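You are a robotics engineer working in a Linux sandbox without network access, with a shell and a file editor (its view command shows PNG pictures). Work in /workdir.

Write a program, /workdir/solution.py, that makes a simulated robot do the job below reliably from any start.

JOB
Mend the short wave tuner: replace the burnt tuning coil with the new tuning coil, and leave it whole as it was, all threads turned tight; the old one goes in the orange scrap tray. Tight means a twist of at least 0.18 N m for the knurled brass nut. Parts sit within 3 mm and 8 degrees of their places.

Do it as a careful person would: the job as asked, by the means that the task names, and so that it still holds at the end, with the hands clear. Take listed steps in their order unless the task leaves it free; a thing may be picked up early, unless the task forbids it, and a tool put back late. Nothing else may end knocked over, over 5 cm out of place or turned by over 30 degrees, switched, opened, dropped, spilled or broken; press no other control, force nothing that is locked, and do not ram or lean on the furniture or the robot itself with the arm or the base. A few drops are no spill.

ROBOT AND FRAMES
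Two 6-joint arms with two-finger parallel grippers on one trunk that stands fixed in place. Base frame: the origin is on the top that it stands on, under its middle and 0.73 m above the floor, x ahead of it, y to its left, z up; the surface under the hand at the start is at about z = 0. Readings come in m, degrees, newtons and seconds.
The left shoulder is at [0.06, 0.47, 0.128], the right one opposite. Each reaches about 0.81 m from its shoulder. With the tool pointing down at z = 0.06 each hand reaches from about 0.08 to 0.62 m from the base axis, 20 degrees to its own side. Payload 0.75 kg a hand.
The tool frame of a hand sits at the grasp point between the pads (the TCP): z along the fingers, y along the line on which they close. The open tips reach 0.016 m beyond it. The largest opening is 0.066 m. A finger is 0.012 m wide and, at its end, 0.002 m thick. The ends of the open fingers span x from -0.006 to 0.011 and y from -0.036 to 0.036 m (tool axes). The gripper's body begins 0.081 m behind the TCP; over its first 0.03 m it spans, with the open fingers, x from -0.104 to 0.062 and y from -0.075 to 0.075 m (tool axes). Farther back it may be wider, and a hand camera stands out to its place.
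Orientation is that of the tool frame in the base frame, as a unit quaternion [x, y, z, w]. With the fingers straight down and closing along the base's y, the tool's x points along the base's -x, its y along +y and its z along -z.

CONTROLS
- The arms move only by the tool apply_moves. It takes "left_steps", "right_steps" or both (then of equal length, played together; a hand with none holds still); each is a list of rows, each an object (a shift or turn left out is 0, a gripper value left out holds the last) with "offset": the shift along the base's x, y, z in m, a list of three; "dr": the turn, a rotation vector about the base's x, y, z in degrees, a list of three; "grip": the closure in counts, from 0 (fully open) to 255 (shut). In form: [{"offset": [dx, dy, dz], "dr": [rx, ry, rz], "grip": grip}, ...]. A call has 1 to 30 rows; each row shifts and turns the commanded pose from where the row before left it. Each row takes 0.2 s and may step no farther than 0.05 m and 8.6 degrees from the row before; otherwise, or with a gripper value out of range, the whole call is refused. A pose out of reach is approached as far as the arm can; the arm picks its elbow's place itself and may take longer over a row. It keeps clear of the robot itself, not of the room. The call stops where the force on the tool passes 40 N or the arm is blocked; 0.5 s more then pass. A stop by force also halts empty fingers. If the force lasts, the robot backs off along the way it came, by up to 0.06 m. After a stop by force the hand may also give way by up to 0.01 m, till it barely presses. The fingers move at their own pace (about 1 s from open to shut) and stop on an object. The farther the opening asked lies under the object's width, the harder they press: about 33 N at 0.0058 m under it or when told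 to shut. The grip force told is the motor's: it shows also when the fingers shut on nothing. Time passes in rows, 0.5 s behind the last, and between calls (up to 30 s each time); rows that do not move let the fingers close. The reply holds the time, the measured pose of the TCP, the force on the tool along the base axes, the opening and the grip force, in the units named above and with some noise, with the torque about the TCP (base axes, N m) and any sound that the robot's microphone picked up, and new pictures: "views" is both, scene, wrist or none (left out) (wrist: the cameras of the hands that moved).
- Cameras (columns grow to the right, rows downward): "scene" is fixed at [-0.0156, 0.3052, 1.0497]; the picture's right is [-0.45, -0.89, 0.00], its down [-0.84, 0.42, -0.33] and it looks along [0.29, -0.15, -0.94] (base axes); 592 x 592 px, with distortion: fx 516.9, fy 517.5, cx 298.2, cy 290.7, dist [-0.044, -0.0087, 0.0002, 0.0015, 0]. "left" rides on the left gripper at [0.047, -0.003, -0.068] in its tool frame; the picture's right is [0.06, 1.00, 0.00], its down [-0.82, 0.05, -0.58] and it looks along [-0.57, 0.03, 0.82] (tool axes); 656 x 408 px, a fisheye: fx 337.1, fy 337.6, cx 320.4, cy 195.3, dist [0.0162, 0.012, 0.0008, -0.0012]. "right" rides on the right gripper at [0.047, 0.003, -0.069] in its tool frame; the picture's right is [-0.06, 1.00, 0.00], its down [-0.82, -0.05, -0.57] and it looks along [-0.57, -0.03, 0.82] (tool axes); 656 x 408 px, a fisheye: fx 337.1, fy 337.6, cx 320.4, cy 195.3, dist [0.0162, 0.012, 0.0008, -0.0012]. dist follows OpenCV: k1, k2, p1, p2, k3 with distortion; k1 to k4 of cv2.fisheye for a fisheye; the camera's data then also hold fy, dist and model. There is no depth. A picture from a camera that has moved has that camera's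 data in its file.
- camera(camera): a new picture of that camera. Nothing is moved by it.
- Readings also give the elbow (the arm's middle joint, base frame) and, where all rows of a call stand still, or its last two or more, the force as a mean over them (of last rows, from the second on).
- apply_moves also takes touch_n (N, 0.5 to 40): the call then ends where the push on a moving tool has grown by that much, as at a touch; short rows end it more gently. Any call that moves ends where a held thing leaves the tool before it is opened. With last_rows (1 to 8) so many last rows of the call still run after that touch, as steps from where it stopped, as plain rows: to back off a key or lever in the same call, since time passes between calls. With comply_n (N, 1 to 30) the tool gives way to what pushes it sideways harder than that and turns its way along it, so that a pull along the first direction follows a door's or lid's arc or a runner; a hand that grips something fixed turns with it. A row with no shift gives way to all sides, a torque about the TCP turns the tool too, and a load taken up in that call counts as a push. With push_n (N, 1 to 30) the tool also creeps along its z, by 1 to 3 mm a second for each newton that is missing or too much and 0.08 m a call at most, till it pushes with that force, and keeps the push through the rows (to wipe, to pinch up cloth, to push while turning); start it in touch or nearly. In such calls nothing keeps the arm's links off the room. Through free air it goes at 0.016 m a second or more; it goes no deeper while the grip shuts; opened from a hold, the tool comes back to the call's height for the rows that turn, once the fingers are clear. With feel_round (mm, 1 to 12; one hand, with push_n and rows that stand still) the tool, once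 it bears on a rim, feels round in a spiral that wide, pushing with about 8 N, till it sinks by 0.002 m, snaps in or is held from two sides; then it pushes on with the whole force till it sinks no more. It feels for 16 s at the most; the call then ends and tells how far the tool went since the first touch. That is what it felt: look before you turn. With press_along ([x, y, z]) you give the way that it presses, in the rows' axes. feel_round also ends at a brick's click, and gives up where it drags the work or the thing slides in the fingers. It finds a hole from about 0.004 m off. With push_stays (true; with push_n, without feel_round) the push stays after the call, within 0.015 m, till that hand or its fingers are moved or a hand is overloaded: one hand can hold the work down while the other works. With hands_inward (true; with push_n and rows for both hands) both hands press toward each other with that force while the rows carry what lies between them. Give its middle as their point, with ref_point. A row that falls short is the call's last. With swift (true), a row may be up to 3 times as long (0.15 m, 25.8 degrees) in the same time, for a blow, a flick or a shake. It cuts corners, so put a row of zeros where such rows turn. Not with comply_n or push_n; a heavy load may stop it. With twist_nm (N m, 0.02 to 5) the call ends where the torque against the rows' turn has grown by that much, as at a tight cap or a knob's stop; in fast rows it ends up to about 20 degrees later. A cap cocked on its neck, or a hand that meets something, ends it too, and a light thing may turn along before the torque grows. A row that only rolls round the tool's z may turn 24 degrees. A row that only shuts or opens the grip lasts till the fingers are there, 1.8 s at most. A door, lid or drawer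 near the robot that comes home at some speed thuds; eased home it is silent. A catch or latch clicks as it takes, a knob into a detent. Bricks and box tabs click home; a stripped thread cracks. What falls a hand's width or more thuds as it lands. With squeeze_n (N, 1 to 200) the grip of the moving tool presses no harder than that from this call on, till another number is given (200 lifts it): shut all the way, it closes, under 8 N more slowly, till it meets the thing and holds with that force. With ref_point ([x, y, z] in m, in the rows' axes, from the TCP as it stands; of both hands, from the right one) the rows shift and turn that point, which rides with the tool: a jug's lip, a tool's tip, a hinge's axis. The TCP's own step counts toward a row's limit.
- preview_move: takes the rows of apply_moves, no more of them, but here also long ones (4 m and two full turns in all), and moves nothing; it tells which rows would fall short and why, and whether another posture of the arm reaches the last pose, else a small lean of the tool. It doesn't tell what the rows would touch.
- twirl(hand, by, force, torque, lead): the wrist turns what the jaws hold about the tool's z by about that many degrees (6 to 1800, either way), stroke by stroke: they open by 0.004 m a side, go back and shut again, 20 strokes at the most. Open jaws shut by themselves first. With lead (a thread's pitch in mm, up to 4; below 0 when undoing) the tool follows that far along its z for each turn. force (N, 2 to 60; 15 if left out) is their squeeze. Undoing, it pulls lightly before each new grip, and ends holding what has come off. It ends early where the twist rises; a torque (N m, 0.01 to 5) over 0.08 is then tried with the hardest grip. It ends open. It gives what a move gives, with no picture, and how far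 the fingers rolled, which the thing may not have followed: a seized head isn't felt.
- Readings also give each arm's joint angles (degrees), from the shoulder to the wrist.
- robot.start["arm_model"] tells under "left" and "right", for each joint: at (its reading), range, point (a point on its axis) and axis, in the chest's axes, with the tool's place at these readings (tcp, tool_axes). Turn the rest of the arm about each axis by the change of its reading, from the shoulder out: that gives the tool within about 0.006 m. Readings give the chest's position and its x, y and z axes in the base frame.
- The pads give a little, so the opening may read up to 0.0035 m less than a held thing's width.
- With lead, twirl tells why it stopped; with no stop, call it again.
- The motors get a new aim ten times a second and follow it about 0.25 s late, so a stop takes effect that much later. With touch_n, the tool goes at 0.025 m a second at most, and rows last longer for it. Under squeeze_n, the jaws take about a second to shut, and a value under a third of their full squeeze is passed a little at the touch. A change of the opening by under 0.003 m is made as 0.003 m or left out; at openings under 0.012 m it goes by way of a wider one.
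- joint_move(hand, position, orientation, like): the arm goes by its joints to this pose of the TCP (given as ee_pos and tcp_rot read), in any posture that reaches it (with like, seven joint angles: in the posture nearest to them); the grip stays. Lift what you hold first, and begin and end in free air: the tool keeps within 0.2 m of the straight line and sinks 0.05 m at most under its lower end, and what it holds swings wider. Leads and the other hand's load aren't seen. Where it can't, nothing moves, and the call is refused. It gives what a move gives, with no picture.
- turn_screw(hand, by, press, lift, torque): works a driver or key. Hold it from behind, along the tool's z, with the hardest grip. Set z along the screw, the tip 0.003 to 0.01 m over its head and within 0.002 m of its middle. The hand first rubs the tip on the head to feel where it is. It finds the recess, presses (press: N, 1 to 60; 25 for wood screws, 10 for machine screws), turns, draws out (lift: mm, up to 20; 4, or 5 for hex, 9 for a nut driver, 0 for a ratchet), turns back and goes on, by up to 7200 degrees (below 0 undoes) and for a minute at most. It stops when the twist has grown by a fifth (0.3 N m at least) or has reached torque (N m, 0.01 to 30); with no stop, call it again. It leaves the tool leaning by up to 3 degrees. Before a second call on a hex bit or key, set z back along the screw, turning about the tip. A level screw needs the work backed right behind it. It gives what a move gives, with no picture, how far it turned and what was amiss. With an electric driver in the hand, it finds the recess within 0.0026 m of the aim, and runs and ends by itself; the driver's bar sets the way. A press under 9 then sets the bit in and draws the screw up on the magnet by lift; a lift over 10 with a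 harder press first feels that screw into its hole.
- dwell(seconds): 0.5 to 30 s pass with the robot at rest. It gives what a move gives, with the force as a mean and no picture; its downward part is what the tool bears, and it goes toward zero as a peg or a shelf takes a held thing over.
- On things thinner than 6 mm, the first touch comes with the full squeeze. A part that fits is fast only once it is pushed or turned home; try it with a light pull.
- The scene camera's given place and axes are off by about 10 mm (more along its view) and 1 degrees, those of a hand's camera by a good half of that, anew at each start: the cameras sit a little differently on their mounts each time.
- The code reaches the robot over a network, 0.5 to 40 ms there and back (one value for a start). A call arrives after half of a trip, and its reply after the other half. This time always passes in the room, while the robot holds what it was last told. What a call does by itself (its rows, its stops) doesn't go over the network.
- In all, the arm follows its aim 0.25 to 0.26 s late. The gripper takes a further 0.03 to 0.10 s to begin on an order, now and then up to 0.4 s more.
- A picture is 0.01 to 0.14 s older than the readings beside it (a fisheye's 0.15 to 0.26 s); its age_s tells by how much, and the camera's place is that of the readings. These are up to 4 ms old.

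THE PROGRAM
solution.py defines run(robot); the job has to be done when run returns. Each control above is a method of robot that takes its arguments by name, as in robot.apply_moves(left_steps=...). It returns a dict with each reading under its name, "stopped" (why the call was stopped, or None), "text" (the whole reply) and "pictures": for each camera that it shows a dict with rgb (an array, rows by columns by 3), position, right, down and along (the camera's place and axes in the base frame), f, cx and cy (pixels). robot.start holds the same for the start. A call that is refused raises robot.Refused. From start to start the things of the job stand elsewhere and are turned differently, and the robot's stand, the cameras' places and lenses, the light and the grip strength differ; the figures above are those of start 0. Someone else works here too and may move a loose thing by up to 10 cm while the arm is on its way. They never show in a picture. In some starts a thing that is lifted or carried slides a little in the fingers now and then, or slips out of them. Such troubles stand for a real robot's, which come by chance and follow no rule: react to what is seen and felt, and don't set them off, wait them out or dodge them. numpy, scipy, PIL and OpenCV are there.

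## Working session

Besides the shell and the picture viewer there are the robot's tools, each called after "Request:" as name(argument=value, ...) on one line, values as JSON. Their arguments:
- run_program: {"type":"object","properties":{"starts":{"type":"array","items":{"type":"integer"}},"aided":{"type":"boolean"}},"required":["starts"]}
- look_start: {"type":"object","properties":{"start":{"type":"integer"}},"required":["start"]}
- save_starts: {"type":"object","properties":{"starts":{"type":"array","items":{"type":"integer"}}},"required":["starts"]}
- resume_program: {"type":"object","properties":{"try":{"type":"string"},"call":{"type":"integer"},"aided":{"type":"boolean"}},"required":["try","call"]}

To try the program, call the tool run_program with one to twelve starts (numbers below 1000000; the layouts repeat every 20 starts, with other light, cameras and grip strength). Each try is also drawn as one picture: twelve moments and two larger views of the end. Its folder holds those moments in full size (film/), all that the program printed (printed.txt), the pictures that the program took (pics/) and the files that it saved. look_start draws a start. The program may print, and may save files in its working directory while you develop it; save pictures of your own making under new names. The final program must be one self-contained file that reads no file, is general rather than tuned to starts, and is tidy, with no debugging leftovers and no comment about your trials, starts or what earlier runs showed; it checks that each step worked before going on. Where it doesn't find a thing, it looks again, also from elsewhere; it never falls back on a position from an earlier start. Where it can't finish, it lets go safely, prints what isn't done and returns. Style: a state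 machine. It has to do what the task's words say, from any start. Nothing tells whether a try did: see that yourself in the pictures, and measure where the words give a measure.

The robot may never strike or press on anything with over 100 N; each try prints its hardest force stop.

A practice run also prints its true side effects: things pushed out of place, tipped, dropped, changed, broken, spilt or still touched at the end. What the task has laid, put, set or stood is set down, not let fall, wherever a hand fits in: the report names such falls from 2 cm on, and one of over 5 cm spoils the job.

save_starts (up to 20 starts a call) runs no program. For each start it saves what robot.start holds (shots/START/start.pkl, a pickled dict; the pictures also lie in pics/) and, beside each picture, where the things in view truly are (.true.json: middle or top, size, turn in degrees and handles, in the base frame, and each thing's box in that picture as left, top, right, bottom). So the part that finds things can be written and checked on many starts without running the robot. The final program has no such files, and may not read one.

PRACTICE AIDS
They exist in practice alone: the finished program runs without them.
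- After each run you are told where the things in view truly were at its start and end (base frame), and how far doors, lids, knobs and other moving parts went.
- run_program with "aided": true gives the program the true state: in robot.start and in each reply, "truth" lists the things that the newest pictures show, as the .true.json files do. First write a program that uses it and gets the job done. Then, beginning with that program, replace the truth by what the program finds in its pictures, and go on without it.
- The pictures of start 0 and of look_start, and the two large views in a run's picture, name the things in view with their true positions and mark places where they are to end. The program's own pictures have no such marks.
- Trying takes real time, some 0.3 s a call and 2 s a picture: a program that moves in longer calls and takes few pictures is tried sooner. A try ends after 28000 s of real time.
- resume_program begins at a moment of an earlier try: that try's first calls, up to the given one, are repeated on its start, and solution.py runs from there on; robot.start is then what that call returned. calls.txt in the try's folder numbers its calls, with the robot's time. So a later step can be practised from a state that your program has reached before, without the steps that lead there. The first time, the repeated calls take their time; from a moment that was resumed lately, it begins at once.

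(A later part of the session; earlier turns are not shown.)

View /tmp/b.png

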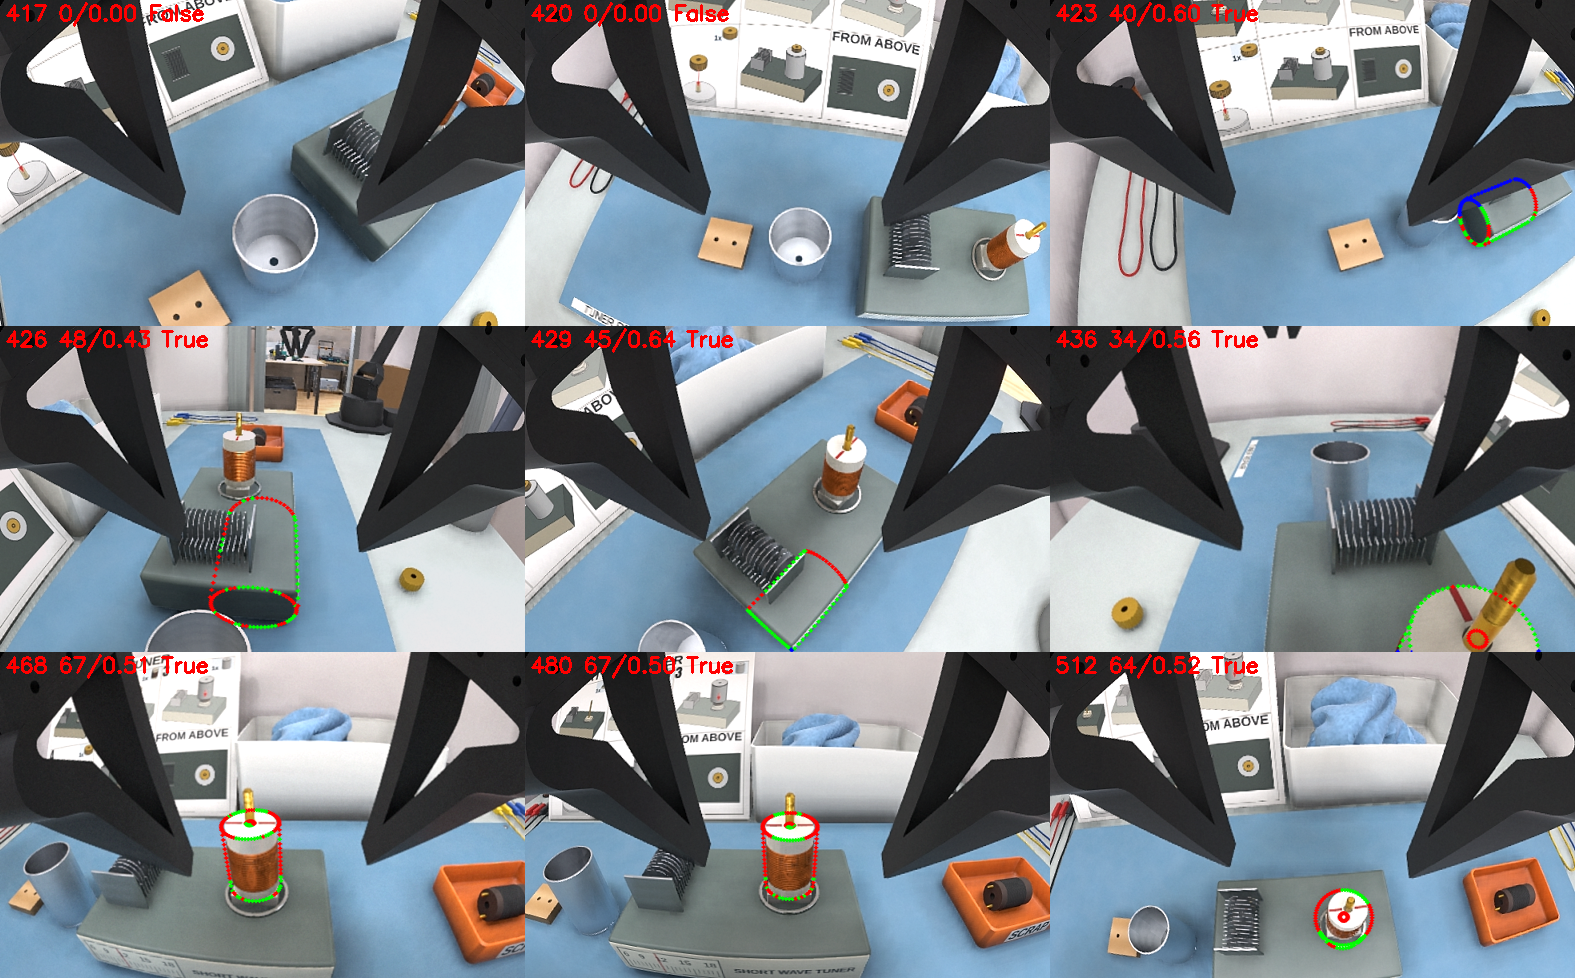

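View /tmp/a.png

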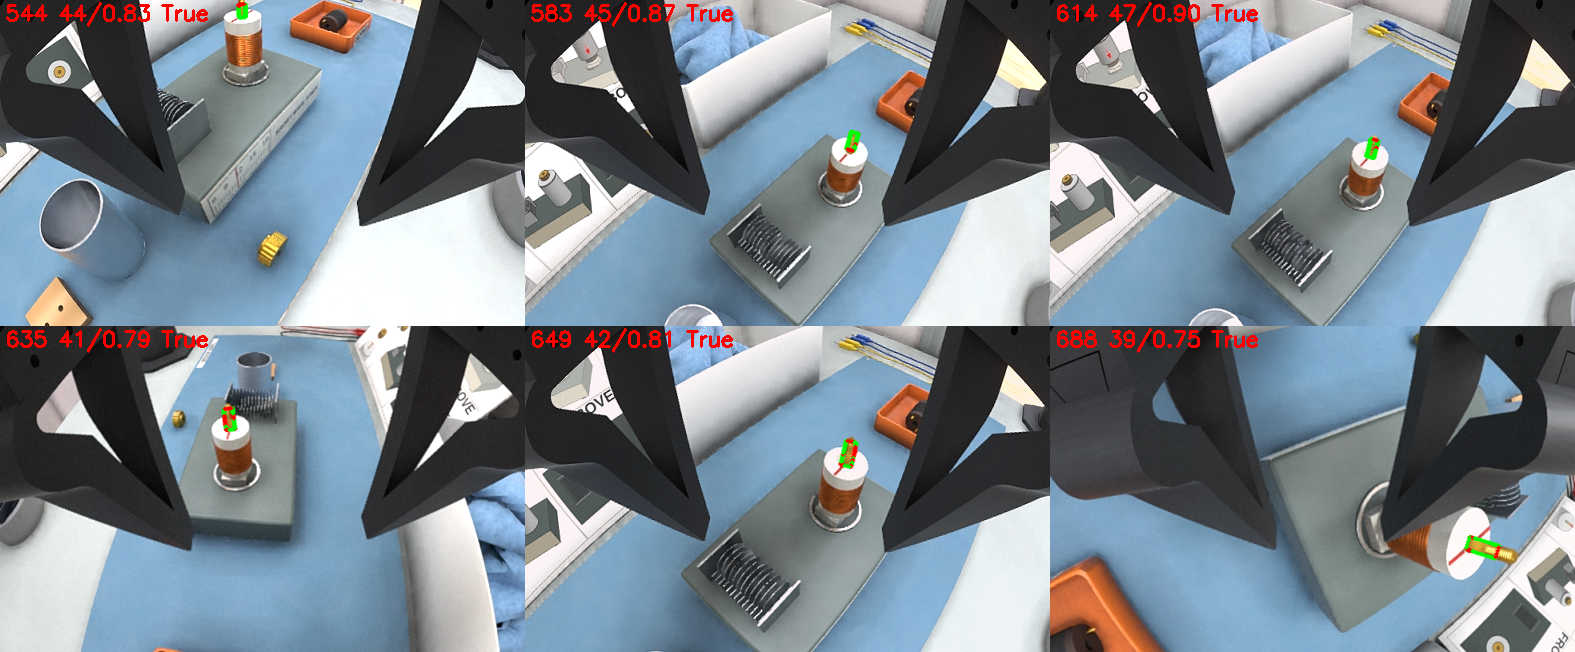

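```bash
cd /workdir; wc -l dev/p*.py; cat dev/build.sh; ls runs | tail -20
```

```text
  118 dev/p1_geometry.py
  315 dev/p2_arm.py
  269 dev/p3_vision.py
  285 dev/p4_things.py
   92 dev/p5_survey.py
   92 dev/p6_room.py
  221 dev/p7_bench.py
  337 dev/p8_hands.py
  345 dev/p9_job.py
   13 dev/plot.py
 2087 total
#!/bin/bash
# usage: build.sh [extra files]; concatenates the parts into solution.py
cd /workdir
cat dev/p[0-9]*.py "$@" > solution.py
python3 -c "import ast;ast.parse(open('solution.py').read())" && wc -l solution.py
019_start0
019_start10
019_start16
019_start2
020_start10
021_start10
022_start1
022_start11
022_start3
022_start4
022_start6
022_start7
022_start8
022_start9
023_start12
023_start15
024_start13
024_start17
025_start14
025_start19
```

```bash
cd /workdir/dev; cat p1_geometry.py p2_arm.py
```

```text
"""Mend the short wave tuner: change its burnt tuning coil for the new one.

The hand cameras measure everything against the tuner itself, which also tells
how far each arm truly is from its readings.  A state machine then takes off
the nut, the can and the burnt coil, and puts on the new coil, the can and the
nut.  Lengths are in metres, angles in radians unless a name says otherwise.
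"""
from collections import namedtuple
from itertools import product

import cv2
import numpy as np
from scipy.linalg import block_diag
from scipy.ndimage import gaussian_filter1d
from scipy.spatial.distance import cdist
from scipy.spatial.transform import Rotation

MM = 0.001
DEG = np.pi / 180
X, Y, Z = np.eye(3)


class Trouble(Exception):
    """A step did not work out."""


# ---------------------------------------------------------------- geometry

def turn(vector):
    return cv2.Rodrigues(np.asarray(vector, float))[0]


def turn_of(matrix):
    return Rotation.from_matrix(matrix).as_rotvec()


def norm(v):
    return np.linalg.norm(v, axis=-1)


def unit(v):
    return v / np.maximum(norm(v), 1e-12)[..., None]


def cross(a, b):
    return a[..., [1, 2, 0]] * b[..., [2, 0, 1]] - a[..., [2, 0, 1]] * b[..., [1, 2, 0]]


def heading(v):
    return np.arctan2(v[1], v[0])


def level(angle):
    return np.array([np.cos(angle), np.sin(angle), 0.0])


def wrap(angle, period=2 * np.pi):
    return (angle + period / 2) % period - period / 2


def swing(a, b):
    """The shortest turn that takes direction a to direction b."""
    axis = cross(a, b)
    return turn(unit(axis) * np.arctan2(norm(axis), a @ b))


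class Pose:
    """A place and a turn; pose @ other chains poses or carries points."""

    def __init__(self, p=(0, 0, 0), R=np.eye(3)):
        self.p, self.R = np.array(p, float), R

    def __matmul__(self, other):
        if isinstance(other, Pose):
            return Pose(self.p + self.R @ other.p, self.R @ other.R)
        return np.asarray(other) @ self.R.T + self.p

    def __add__(self, shift):
        return Pose(self.p + shift, self.R)

    def __sub__(self, shift):
        return Pose(self.p - shift, self.R)

    def change_from(self, other):
        return np.r_[self.p - other.p, turn_of(self.R @ other.R.T)]

    def moved(self, change):
        return Pose(self.p + change[:3], turn(change[3:]) @ self.R)

    def inv(self):
        return Pose(-self.R.T @ self.p, self.R.T)

    @property
    def axis(self):
        return self.R[:, 2]


def upright(p, yaw=0.0):
    return Pose(p, turn(Z * yaw))


def pointing(p, yaw, lean=0.0):
    """A tool pose, fingers down, whose camera looks to `yaw`; `lean` lifts the tips that way."""
    return Pose(p, turn(Z * yaw) @ turn(-Y * lean) @ np.diag([-1.0, 1.0, -1.0]))


def lever(arm):
    """How a small shift and turn about one point read at another point, `arm` away."""
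    matrix = np.eye(6)
    matrix[:3, 3:] = cross(np.eye(3), arm).T
    return matrix


def spread(shift, angle):
    """Covariance of a pose from its standard deviations."""
    return np.diag(np.r_[np.broadcast_to(shift, 3), np.broadcast_to(angle, 3)] ** 2)


# ---------------------------------------------------------------- the arms

JOINTS = [0, 1, 3, 4, 5, 6]
SHOULDER, WRIST, ALL_JOINTS = 1, [3, 4, 5], [0, 1, 2, 3, 4, 5]
OPENING, LIGHT_PUSH, LIGHT_PULL = 0.066, 4.5, 7.0
STIFFNESS = np.array([43.0, 265.0, 227.0, 10.0, 37.0, 10.4])
FRICTION_BAND = np.array([0.27, 0.6, 0.39, 0.15, 0.15, 0.35]) * DEG
# Joint zeros, shift of the arm's foot, give of shoulder and elbow, camera shift and turn.
ERROR_SIZES = np.r_[np.array([1.2, 1.0, 1.2, 3.0, 2.0, 3.0]) * DEG, [4 * MM] * 3, [0.005] * 2,
                    4 * MM, 4 * MM, 7 * MM, [0.4 * DEG] * 3]


class Arm:
    """Kinematics of one arm, with the errors of its readings as far as they are known.

    `q` holds the joint readings and `aim` the commanded joints.  They differ by
    the arm's droop and by a slack that friction keeps within `band` of `bias`.
    """

    def __init__(self, name, start):
        model, chest = start["arm_model"][name], np.array(start["chest position"])
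        self.name = name
        self.zero = np.array(model["at"])[JOINTS] * DEG
        self.limits = np.array(model["range"])[JOINTS] * DEG
        self.points = np.array(model["point"])[JOINTS] + chest
        self.axes = unit(np.array(model["axis"])[JOINTS])
        self.tcp = Pose(model["tcp"] + chest, Rotation.from_matrix(np.transpose(model["tool_axes"])).as_matrix())
        self.shoulder = self.points[1]
        self.side = np.sign(self.shoulder[1])
        self.clockwise = np.sign(self.axes[5] @ self.tcp.axis)
        self.errors = np.zeros(len(ERROR_SIZES))
        self.bias, self.band = np.zeros(6), FRICTION_BAND.copy()
        self.held, self.knows_aim = None, True
        self.read(start)
        self.given_mount = self.chain(self.q)[0].inv() @ camera_pose(start["pictures"][name])
        self.aim = self.q + self.droop(self.q)
        aimed, _, axes = self.chain(self.aim)
        off_plumb = pointing(aimed.p, 0.0).change_from(aimed)[3:]
        if norm(off_plumb) < 2 * DEG:
            self.aim += self.band * (np.linalg.pinv(axes.T * self.band) @ off_plumb)

    @property
    def rolled(self):
        return self.clockwise * self.q[5]

    def spans(self, part):
        return abs(self.width - 2 * part.radius + 1 * MM) < 4 * MM

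    def check_hold(self):
        if self.held and not self.spans(self.held.part):
            raise Trouble(f"the {self.held.part.name} has left the fingers")

    def read(self, reply):
        key = self.name + "_"
        pose = Pose(reply[key + "ee_pos"], Rotation.from_quat(reply[key + "tcp_rot"]).as_matrix())
        coarse = np.array(reply[key + "joint angles"])[JOINTS] * DEG
        at, joints, axes = self.chain(coarse)
        weights = np.r_[[1 / (0.1 * MM)] * 3, [1 / (0.05 * DEG)] * 3]
        rows = self.jacobian(at.p, joints, axes) * weights[:, None]
        self.q = coarse + np.linalg.solve(rows.T @ rows + np.eye(6) / (0.04 * DEG) ** 2,
                                          rows.T @ (weights * pose.change_from(at)))
        self.width = reply[key + "gripper_width"]
        wrench, by_shoulder = np.r_[reply[key + "wrist_force"], reply[key + "ft_torque"]], rows[:, SHOULDER] / weights
        self.upthrust = wrench @ by_shoulder / by_shoulder[2]
        self.twist = -wrench[3:] @ pose.axis

    def chain(self, q):
        """The tool's pose as read at joint angles q, with each joint's place and axis."""
        R, t, joints, axes = np.eye(3), np.zeros(3), [], []
        for point, axis, angle in zip(self.points, self.axes, q - self.zero):
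            joints.append(R @ point + t)
            axes.append(R @ axis)
            R = R @ turn(axis * angle)
            t = joints[-1] - R @ point
        return Pose(t, R) @ self.tcp, np.array(joints), np.array(axes)

    @staticmethod
    def jacobian(point, joints, axes):
        return np.vstack([cross(axes, point - joints).T, axes.T])

    def true_chain(self, q):
        angles = q + self.errors[:6]
        angles[1:3] += self.errors[9:11] * (q - self.zero)[1:3]
        pose, joints, axes = self.chain(angles)
        return pose + self.errors[6:9], joints + self.errors[6:9], axes

    @property
    def tool(self):
        return self.true_chain(self.q)[0]

    @property
    def mount(self):
        return self.given_mount.moved(self.errors[11:])

    @property
    def slack(self):
        return self.aim - self.q - self.droop(self.q) - self.bias

    def droop(self, q):
        """How far the command has to lead the joints to carry the arm's own weight."""
        tool, joints, axes = self.chain(q)
        torques = np.zeros(6)
        for count, point, weight in ((2, joints[2], 8.2), (3, joints[4], 6.5), (6, tool @ (-0.1 * Z), 1.2)):
            torques[:count] += weight * cross(axes, point - joints)[:count, 2]
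        return torques / STIFFNESS

    def strain(self, force, point=np.zeros(3)):
        """How far the command has to lead the joints for the tool's `point` to exert `force`."""
        tool, joints, axes = self.chain(self.q)
        return self.jacobian(tool @ point, joints, axes)[:3].T @ force / STIFFNESS

    def learn(self, way):
        """Takes the friction's bias and band from the end of a free move, in which the joints last went `way`."""
        surprise = np.clip(self.slack - way * self.band, -0.6 * DEG, 0.6 * DEG) * np.abs(way)
        self.bias = self.bias + 0.35 * surprise
        self.band = np.clip(self.band + 0.15 * way * surprise, 0.5 * FRICTION_BAND, 2.5 * FRICTION_BAND)

    def sensitivity(self, q, point):
        """How each error moves a pose at `point` that rides with the camera."""
        tool, joints, axes = self.true_chain(q)
        by_joint = self.jacobian(point, joints, axes)
        by_mount = lever(point - tool @ self.mount.p) @ np.kron(np.eye(2), tool.R)
        return np.hstack([by_joint, np.eye(6)[:, :3], (by_joint * (q - self.zero))[:, 1:3], by_mount])

    def solve(self, pose, seed, chain=None):
        """Joint readings near `seed` that truly put the tool at `pose`, or None."""
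        q = seed.copy()
        for _ in range(15):
            at, joints, axes = (chain or self.true_chain)(q)
            miss = pose.change_from(at)
            if np.abs(miss).max() < 2e-5:
                return q
            rows = self.jacobian(at.p, joints, axes)
            step = np.linalg.solve(rows.T @ rows + 1e-5 * np.eye(6), rows.T @ miss)
            q += step * min(1, 0.5 / np.abs(step).max())
        return None

    def posture(self, pose):
        """Joint readings for `pose` with the elbow up and a positive wrist bend, or None."""
        wrist = pose @ (self.tcp.inv() @ self.points[4])
        if norm(wrist - self.shoulder) > norm(np.diff(self.points[[1, 2, 4]], axis=0)).sum() - 2 * MM:
            return None
        swung = wrap(heading(wrist - self.shoulder) - heading(self.points[4] - self.shoulder))
        q = np.array([self.zero[0] + swung * self.axes[0, 2], 0, 90 * DEG, 0, 90 * DEG, 0])
        for _ in range(5):
            _, joints, axes = self.true_chain(q)
            step = np.linalg.lstsq(self.jacobian(joints[4], joints, axes)[:3, :3], wrist - joints[4], rcond=None)[0]
            q[:3] += step * min(1, 0.6 / max(np.abs(step).max(), 1e-9))
        at, _, axes = self.true_chain(q)
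        q[3] = np.arctan2(cross(at.axis, pose.axis) @ axes[3], at.axis @ pose.axis)
        q[4] = np.arccos(np.clip(axes[3] @ pose.axis, -1, 1))
        at, _, axes = self.true_chain(q)
        q[5] = turn_of(swing(pose.axis, at.axis) @ pose.R @ at.R.T) @ axes[5]
        q = self.solve(pose, q)
        if q is not None:
            q[[3, 5]] = wrap(q[[3, 5]])
        return q

    def postures(self, poses):
        """Postures for a row of nearby poses, up to the first that is out of reach."""
        found = [self.posture(poses[0])]
        for pose in poses[1:]:
            if self.ease(found[-1]) > 0:
                found.append(self.solve(pose, found[-1]))
        return found

    def ease(self, q):
        """How far posture q is from joint limits, a stretched or folded elbow and a straight wrist."""
        if q is None:
            return -np.inf
        return min((q - self.limits[:, 0]).min(), (self.limits[:, 1] - q).min(),
                   (q[2] - 12 * DEG) / 2, 153 * DEG - q[2], q[4] - 10 * DEG, 130 * DEG - abs(q[3]))

    def line(self, goal, q):
        """Postures along the straight line from posture q to the true pose `goal`, or None."""
        here = self.true_chain(q)[0]
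        change = goal.change_from(here)
        count = int(max(norm(change[:3]) / 0.012, norm(change[3:]) / (5 * DEG))) + 1
        path = []
        for k in range(1, count + 1):
            q = self.solve(here.moved(change * k / count), q)
            if q is None or (q < self.limits[:, 0]).any() or (q > self.limits[:, 1]).any():
                return None
            path.append(q)
        return path


class Robot:
    """The robot's calls, with moves in true places and the joints' friction allowed for."""

    def __init__(self, link):
        self.link = link
        self.left, self.right = Arm("left", link.start), Arm("right", link.start)
        self.arms = (self.left, self.right)
        self.at_rest, self.heard = True, ""

    def other(self, arm):
        return self.right if arm is self.left else self.left

    def call(self, name, **arguments):
        reply = getattr(self.link, name)(**arguments)
        if "left_ee_pos" in reply:
            for arm in self.arms:
                arm.read(reply)
        self.at_rest, self.heard = name in ("dwell", "camera"), str(reply.get("heard"))
        return reply

    def picture(self, arm):
        if not self.at_rest:
            self.call("dwell", seconds=0.6)
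        arm.check_hold()
        return self.call("camera", camera=arm.name)["pictures"][arm.name]

    def grip(self, arm, width, squeeze=200):
        counts = int(round(255 * (1 - np.clip(width / OPENING, 0, 1))))
        self.call("apply_moves", **{arm.name + "_steps": [{"grip": counts}]}, squeeze_n=squeeze)

    def command(self, arm, aims):
        """Plays one row for each commanded posture; tells whether all of them ran."""
        poses = [arm.chain(q)[0] for q in [arm.aim] + list(aims)]
        rows = [b.change_from(a) for a, b in zip(poses, poses[1:])]
        steps = [{"offset": row[:3].tolist(), "dr": (row[3:] / DEG).tolist()} for row in rows]
        replies = (self.call("apply_moves", **{arm.name + "_steps": steps[first:first + 30]})
                   for first in range(0, len(steps), 30))
        done = not any(reply["stopped"] or "out of reach" in reply["text"] for reply in replies)
        arm.aim = aims[-1] if done else arm.q + 0.7 * arm.droop(arm.q)
        arm.knows_aim &= done
        arm.check_hold()
        return done

    def reset_aim(self, arm):
        """Makes the commanded pose exactly what it is taken to be, which a stop leaves in doubt."""
        pose, arm.knows_aim = arm.chain(arm.aim)[0], True
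        self.call("joint_move", hand=arm.name, position=pose.p.tolist(), like=np.insert(arm.aim / DEG, 2, 0).tolist(),
                  orientation=Rotation.from_matrix(pose.R).as_quat().tolist())

    def shift_aim(self, arm, change, rows):
        return self.command(arm, np.linspace(arm.aim, arm.aim + change, rows + 1)[1:])

    def follow(self, arm, path, pace=0.03, free=True):
        """Goes through the postures of `path`, at about `pace` metres a row."""
        slack, aims = arm.slack, [arm.aim]
        for last, q in zip([arm.q] + list(path), path):
            way = np.sign(q - last) * (np.abs(q - last) > 0.02 * DEG)
            slack = np.where(way, way * arm.band, np.clip(slack, -arm.band / 2, arm.band / 2))
            aims.append(q + arm.droop(q) + arm.bias + slack)
        aims = np.array(aims)
        poses = [arm.chain(q)[0] for q in aims]
        changes = np.array([b.change_from(a) for a, b in zip(poses, poses[1:])])
        costs = np.max([norm(changes[:, :3]) / pace, norm(changes[:, 3:]) / min(7 * DEG, 5 * pace),
                        np.abs(np.diff(aims, axis=0)).max(1) / (7 * DEG)], axis=0)
        marks = np.r_[0, np.cumsum(costs + 1e-9)]
        speeds = np.r_[0.5, np.ones(int(np.ceil(marks[-1]))), 0.4]
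        stops = np.cumsum(speeds) / speeds.sum() * marks[-1]
        done = self.command(arm, np.transpose([np.interp(stops, marks, column) for column in aims.T]))
        if done and free:
            arm.learn(way)
        return done

    def go(self, arm, goal, pace=0.02, free=True):
        path = arm.line(goal, arm.q)
        if path is None or not self.follow(arm, path, pace, free):
            raise Trouble(f"the {arm.name} hand did not get where it had to go")

    def settle(self, arm, goal, across, height, angle, point=np.zeros(3)):
        """Corrects the pose at the tool's `point`, by the light wrist joints where they suffice.

        The joints stick and slip, so the tolerances are widened as the attempts go on.
        """
        tolerance = np.array([across, across, height, angle, angle, angle])
        for leeway in np.r_[np.ones(3), np.linspace(1, 3, 10)]:
            tool, joints, axes = arm.true_chain(arm.q)
            miss = np.r_[goal @ point - tool @ point, goal.change_from(tool)[3:]] / tolerance
            if max(norm(miss[:2]), np.abs(miss[2:]).max()) < leeway:
                return
            rows = arm.jacobian(tool @ point, joints, axes) / tolerance[:, None]
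            for chosen in (WRIST, [0] + WRIST, [0, 2] + WRIST, ALL_JOINTS):
                step = np.zeros(6)
                step[chosen] = np.linalg.lstsq(rows[:, chosen], miss, rcond=None)[0]
                if np.abs(miss - rows @ step).max() < 0.75:
                    break
            self.follow(arm, [arm.q + step])

    def exert(self, arm, force, point=np.zeros(3), rows=4):
        """Leans the command so that the tool, where it is, exerts about `force`."""
        strain = arm.strain(force, point)
        friction = arm.band * np.clip(strain / (0.3 * arm.band), -1, 1)
        return self.shift_aim(arm, strain + friction - arm.slack, rows)

    def feel(self, arm, rise, point=np.zeros(3)):
        """Lightly raises or lowers the tool's `point`; tells whether nothing held it back.

        Only the shoulder moves, so that no sticking joint can send the point astray.
        """
        way, goal, moved = np.sign(rise), (arm.tool @ point)[2] + rise, np.inf
        for _ in range(8 + int(abs(rise) / (2 * MM))):
            tool, joints, axes = arm.true_chain(arm.q)
            left = way * (goal - (tool @ point)[2])
            rate = way * arm.jacobian(tool @ point, joints, axes)[2, SHOULDER]
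            lead = np.sign(rate) * arm.slack[SHOULDER] - arm.band[SHOULDER]
            if left < 0.7 * MM:
                return True
            if moved < 1 * MM and not -LIGHT_PULL < arm.upthrust < LIGHT_PUSH and way * arm.upthrust < 0:
                break
            step = min(left + 0.5 * MM, 2 * MM) / rate + np.sign(rate) * max(0, -lead) * 0.7
            if not self.shift_aim(arm, np.eye(6)[SHOULDER] * step, 3):
                break
            moved = norm(arm.tool @ point - tool @ point)
        return False

    def roll(self, arm, angle, step=20 * DEG):
        """Turns the tool clockwise about its own axis, by the last joint alone."""
        return self.shift_aim(arm, np.eye(6)[5] * arm.clockwise * angle, int(abs(angle) / step) + 1)
```

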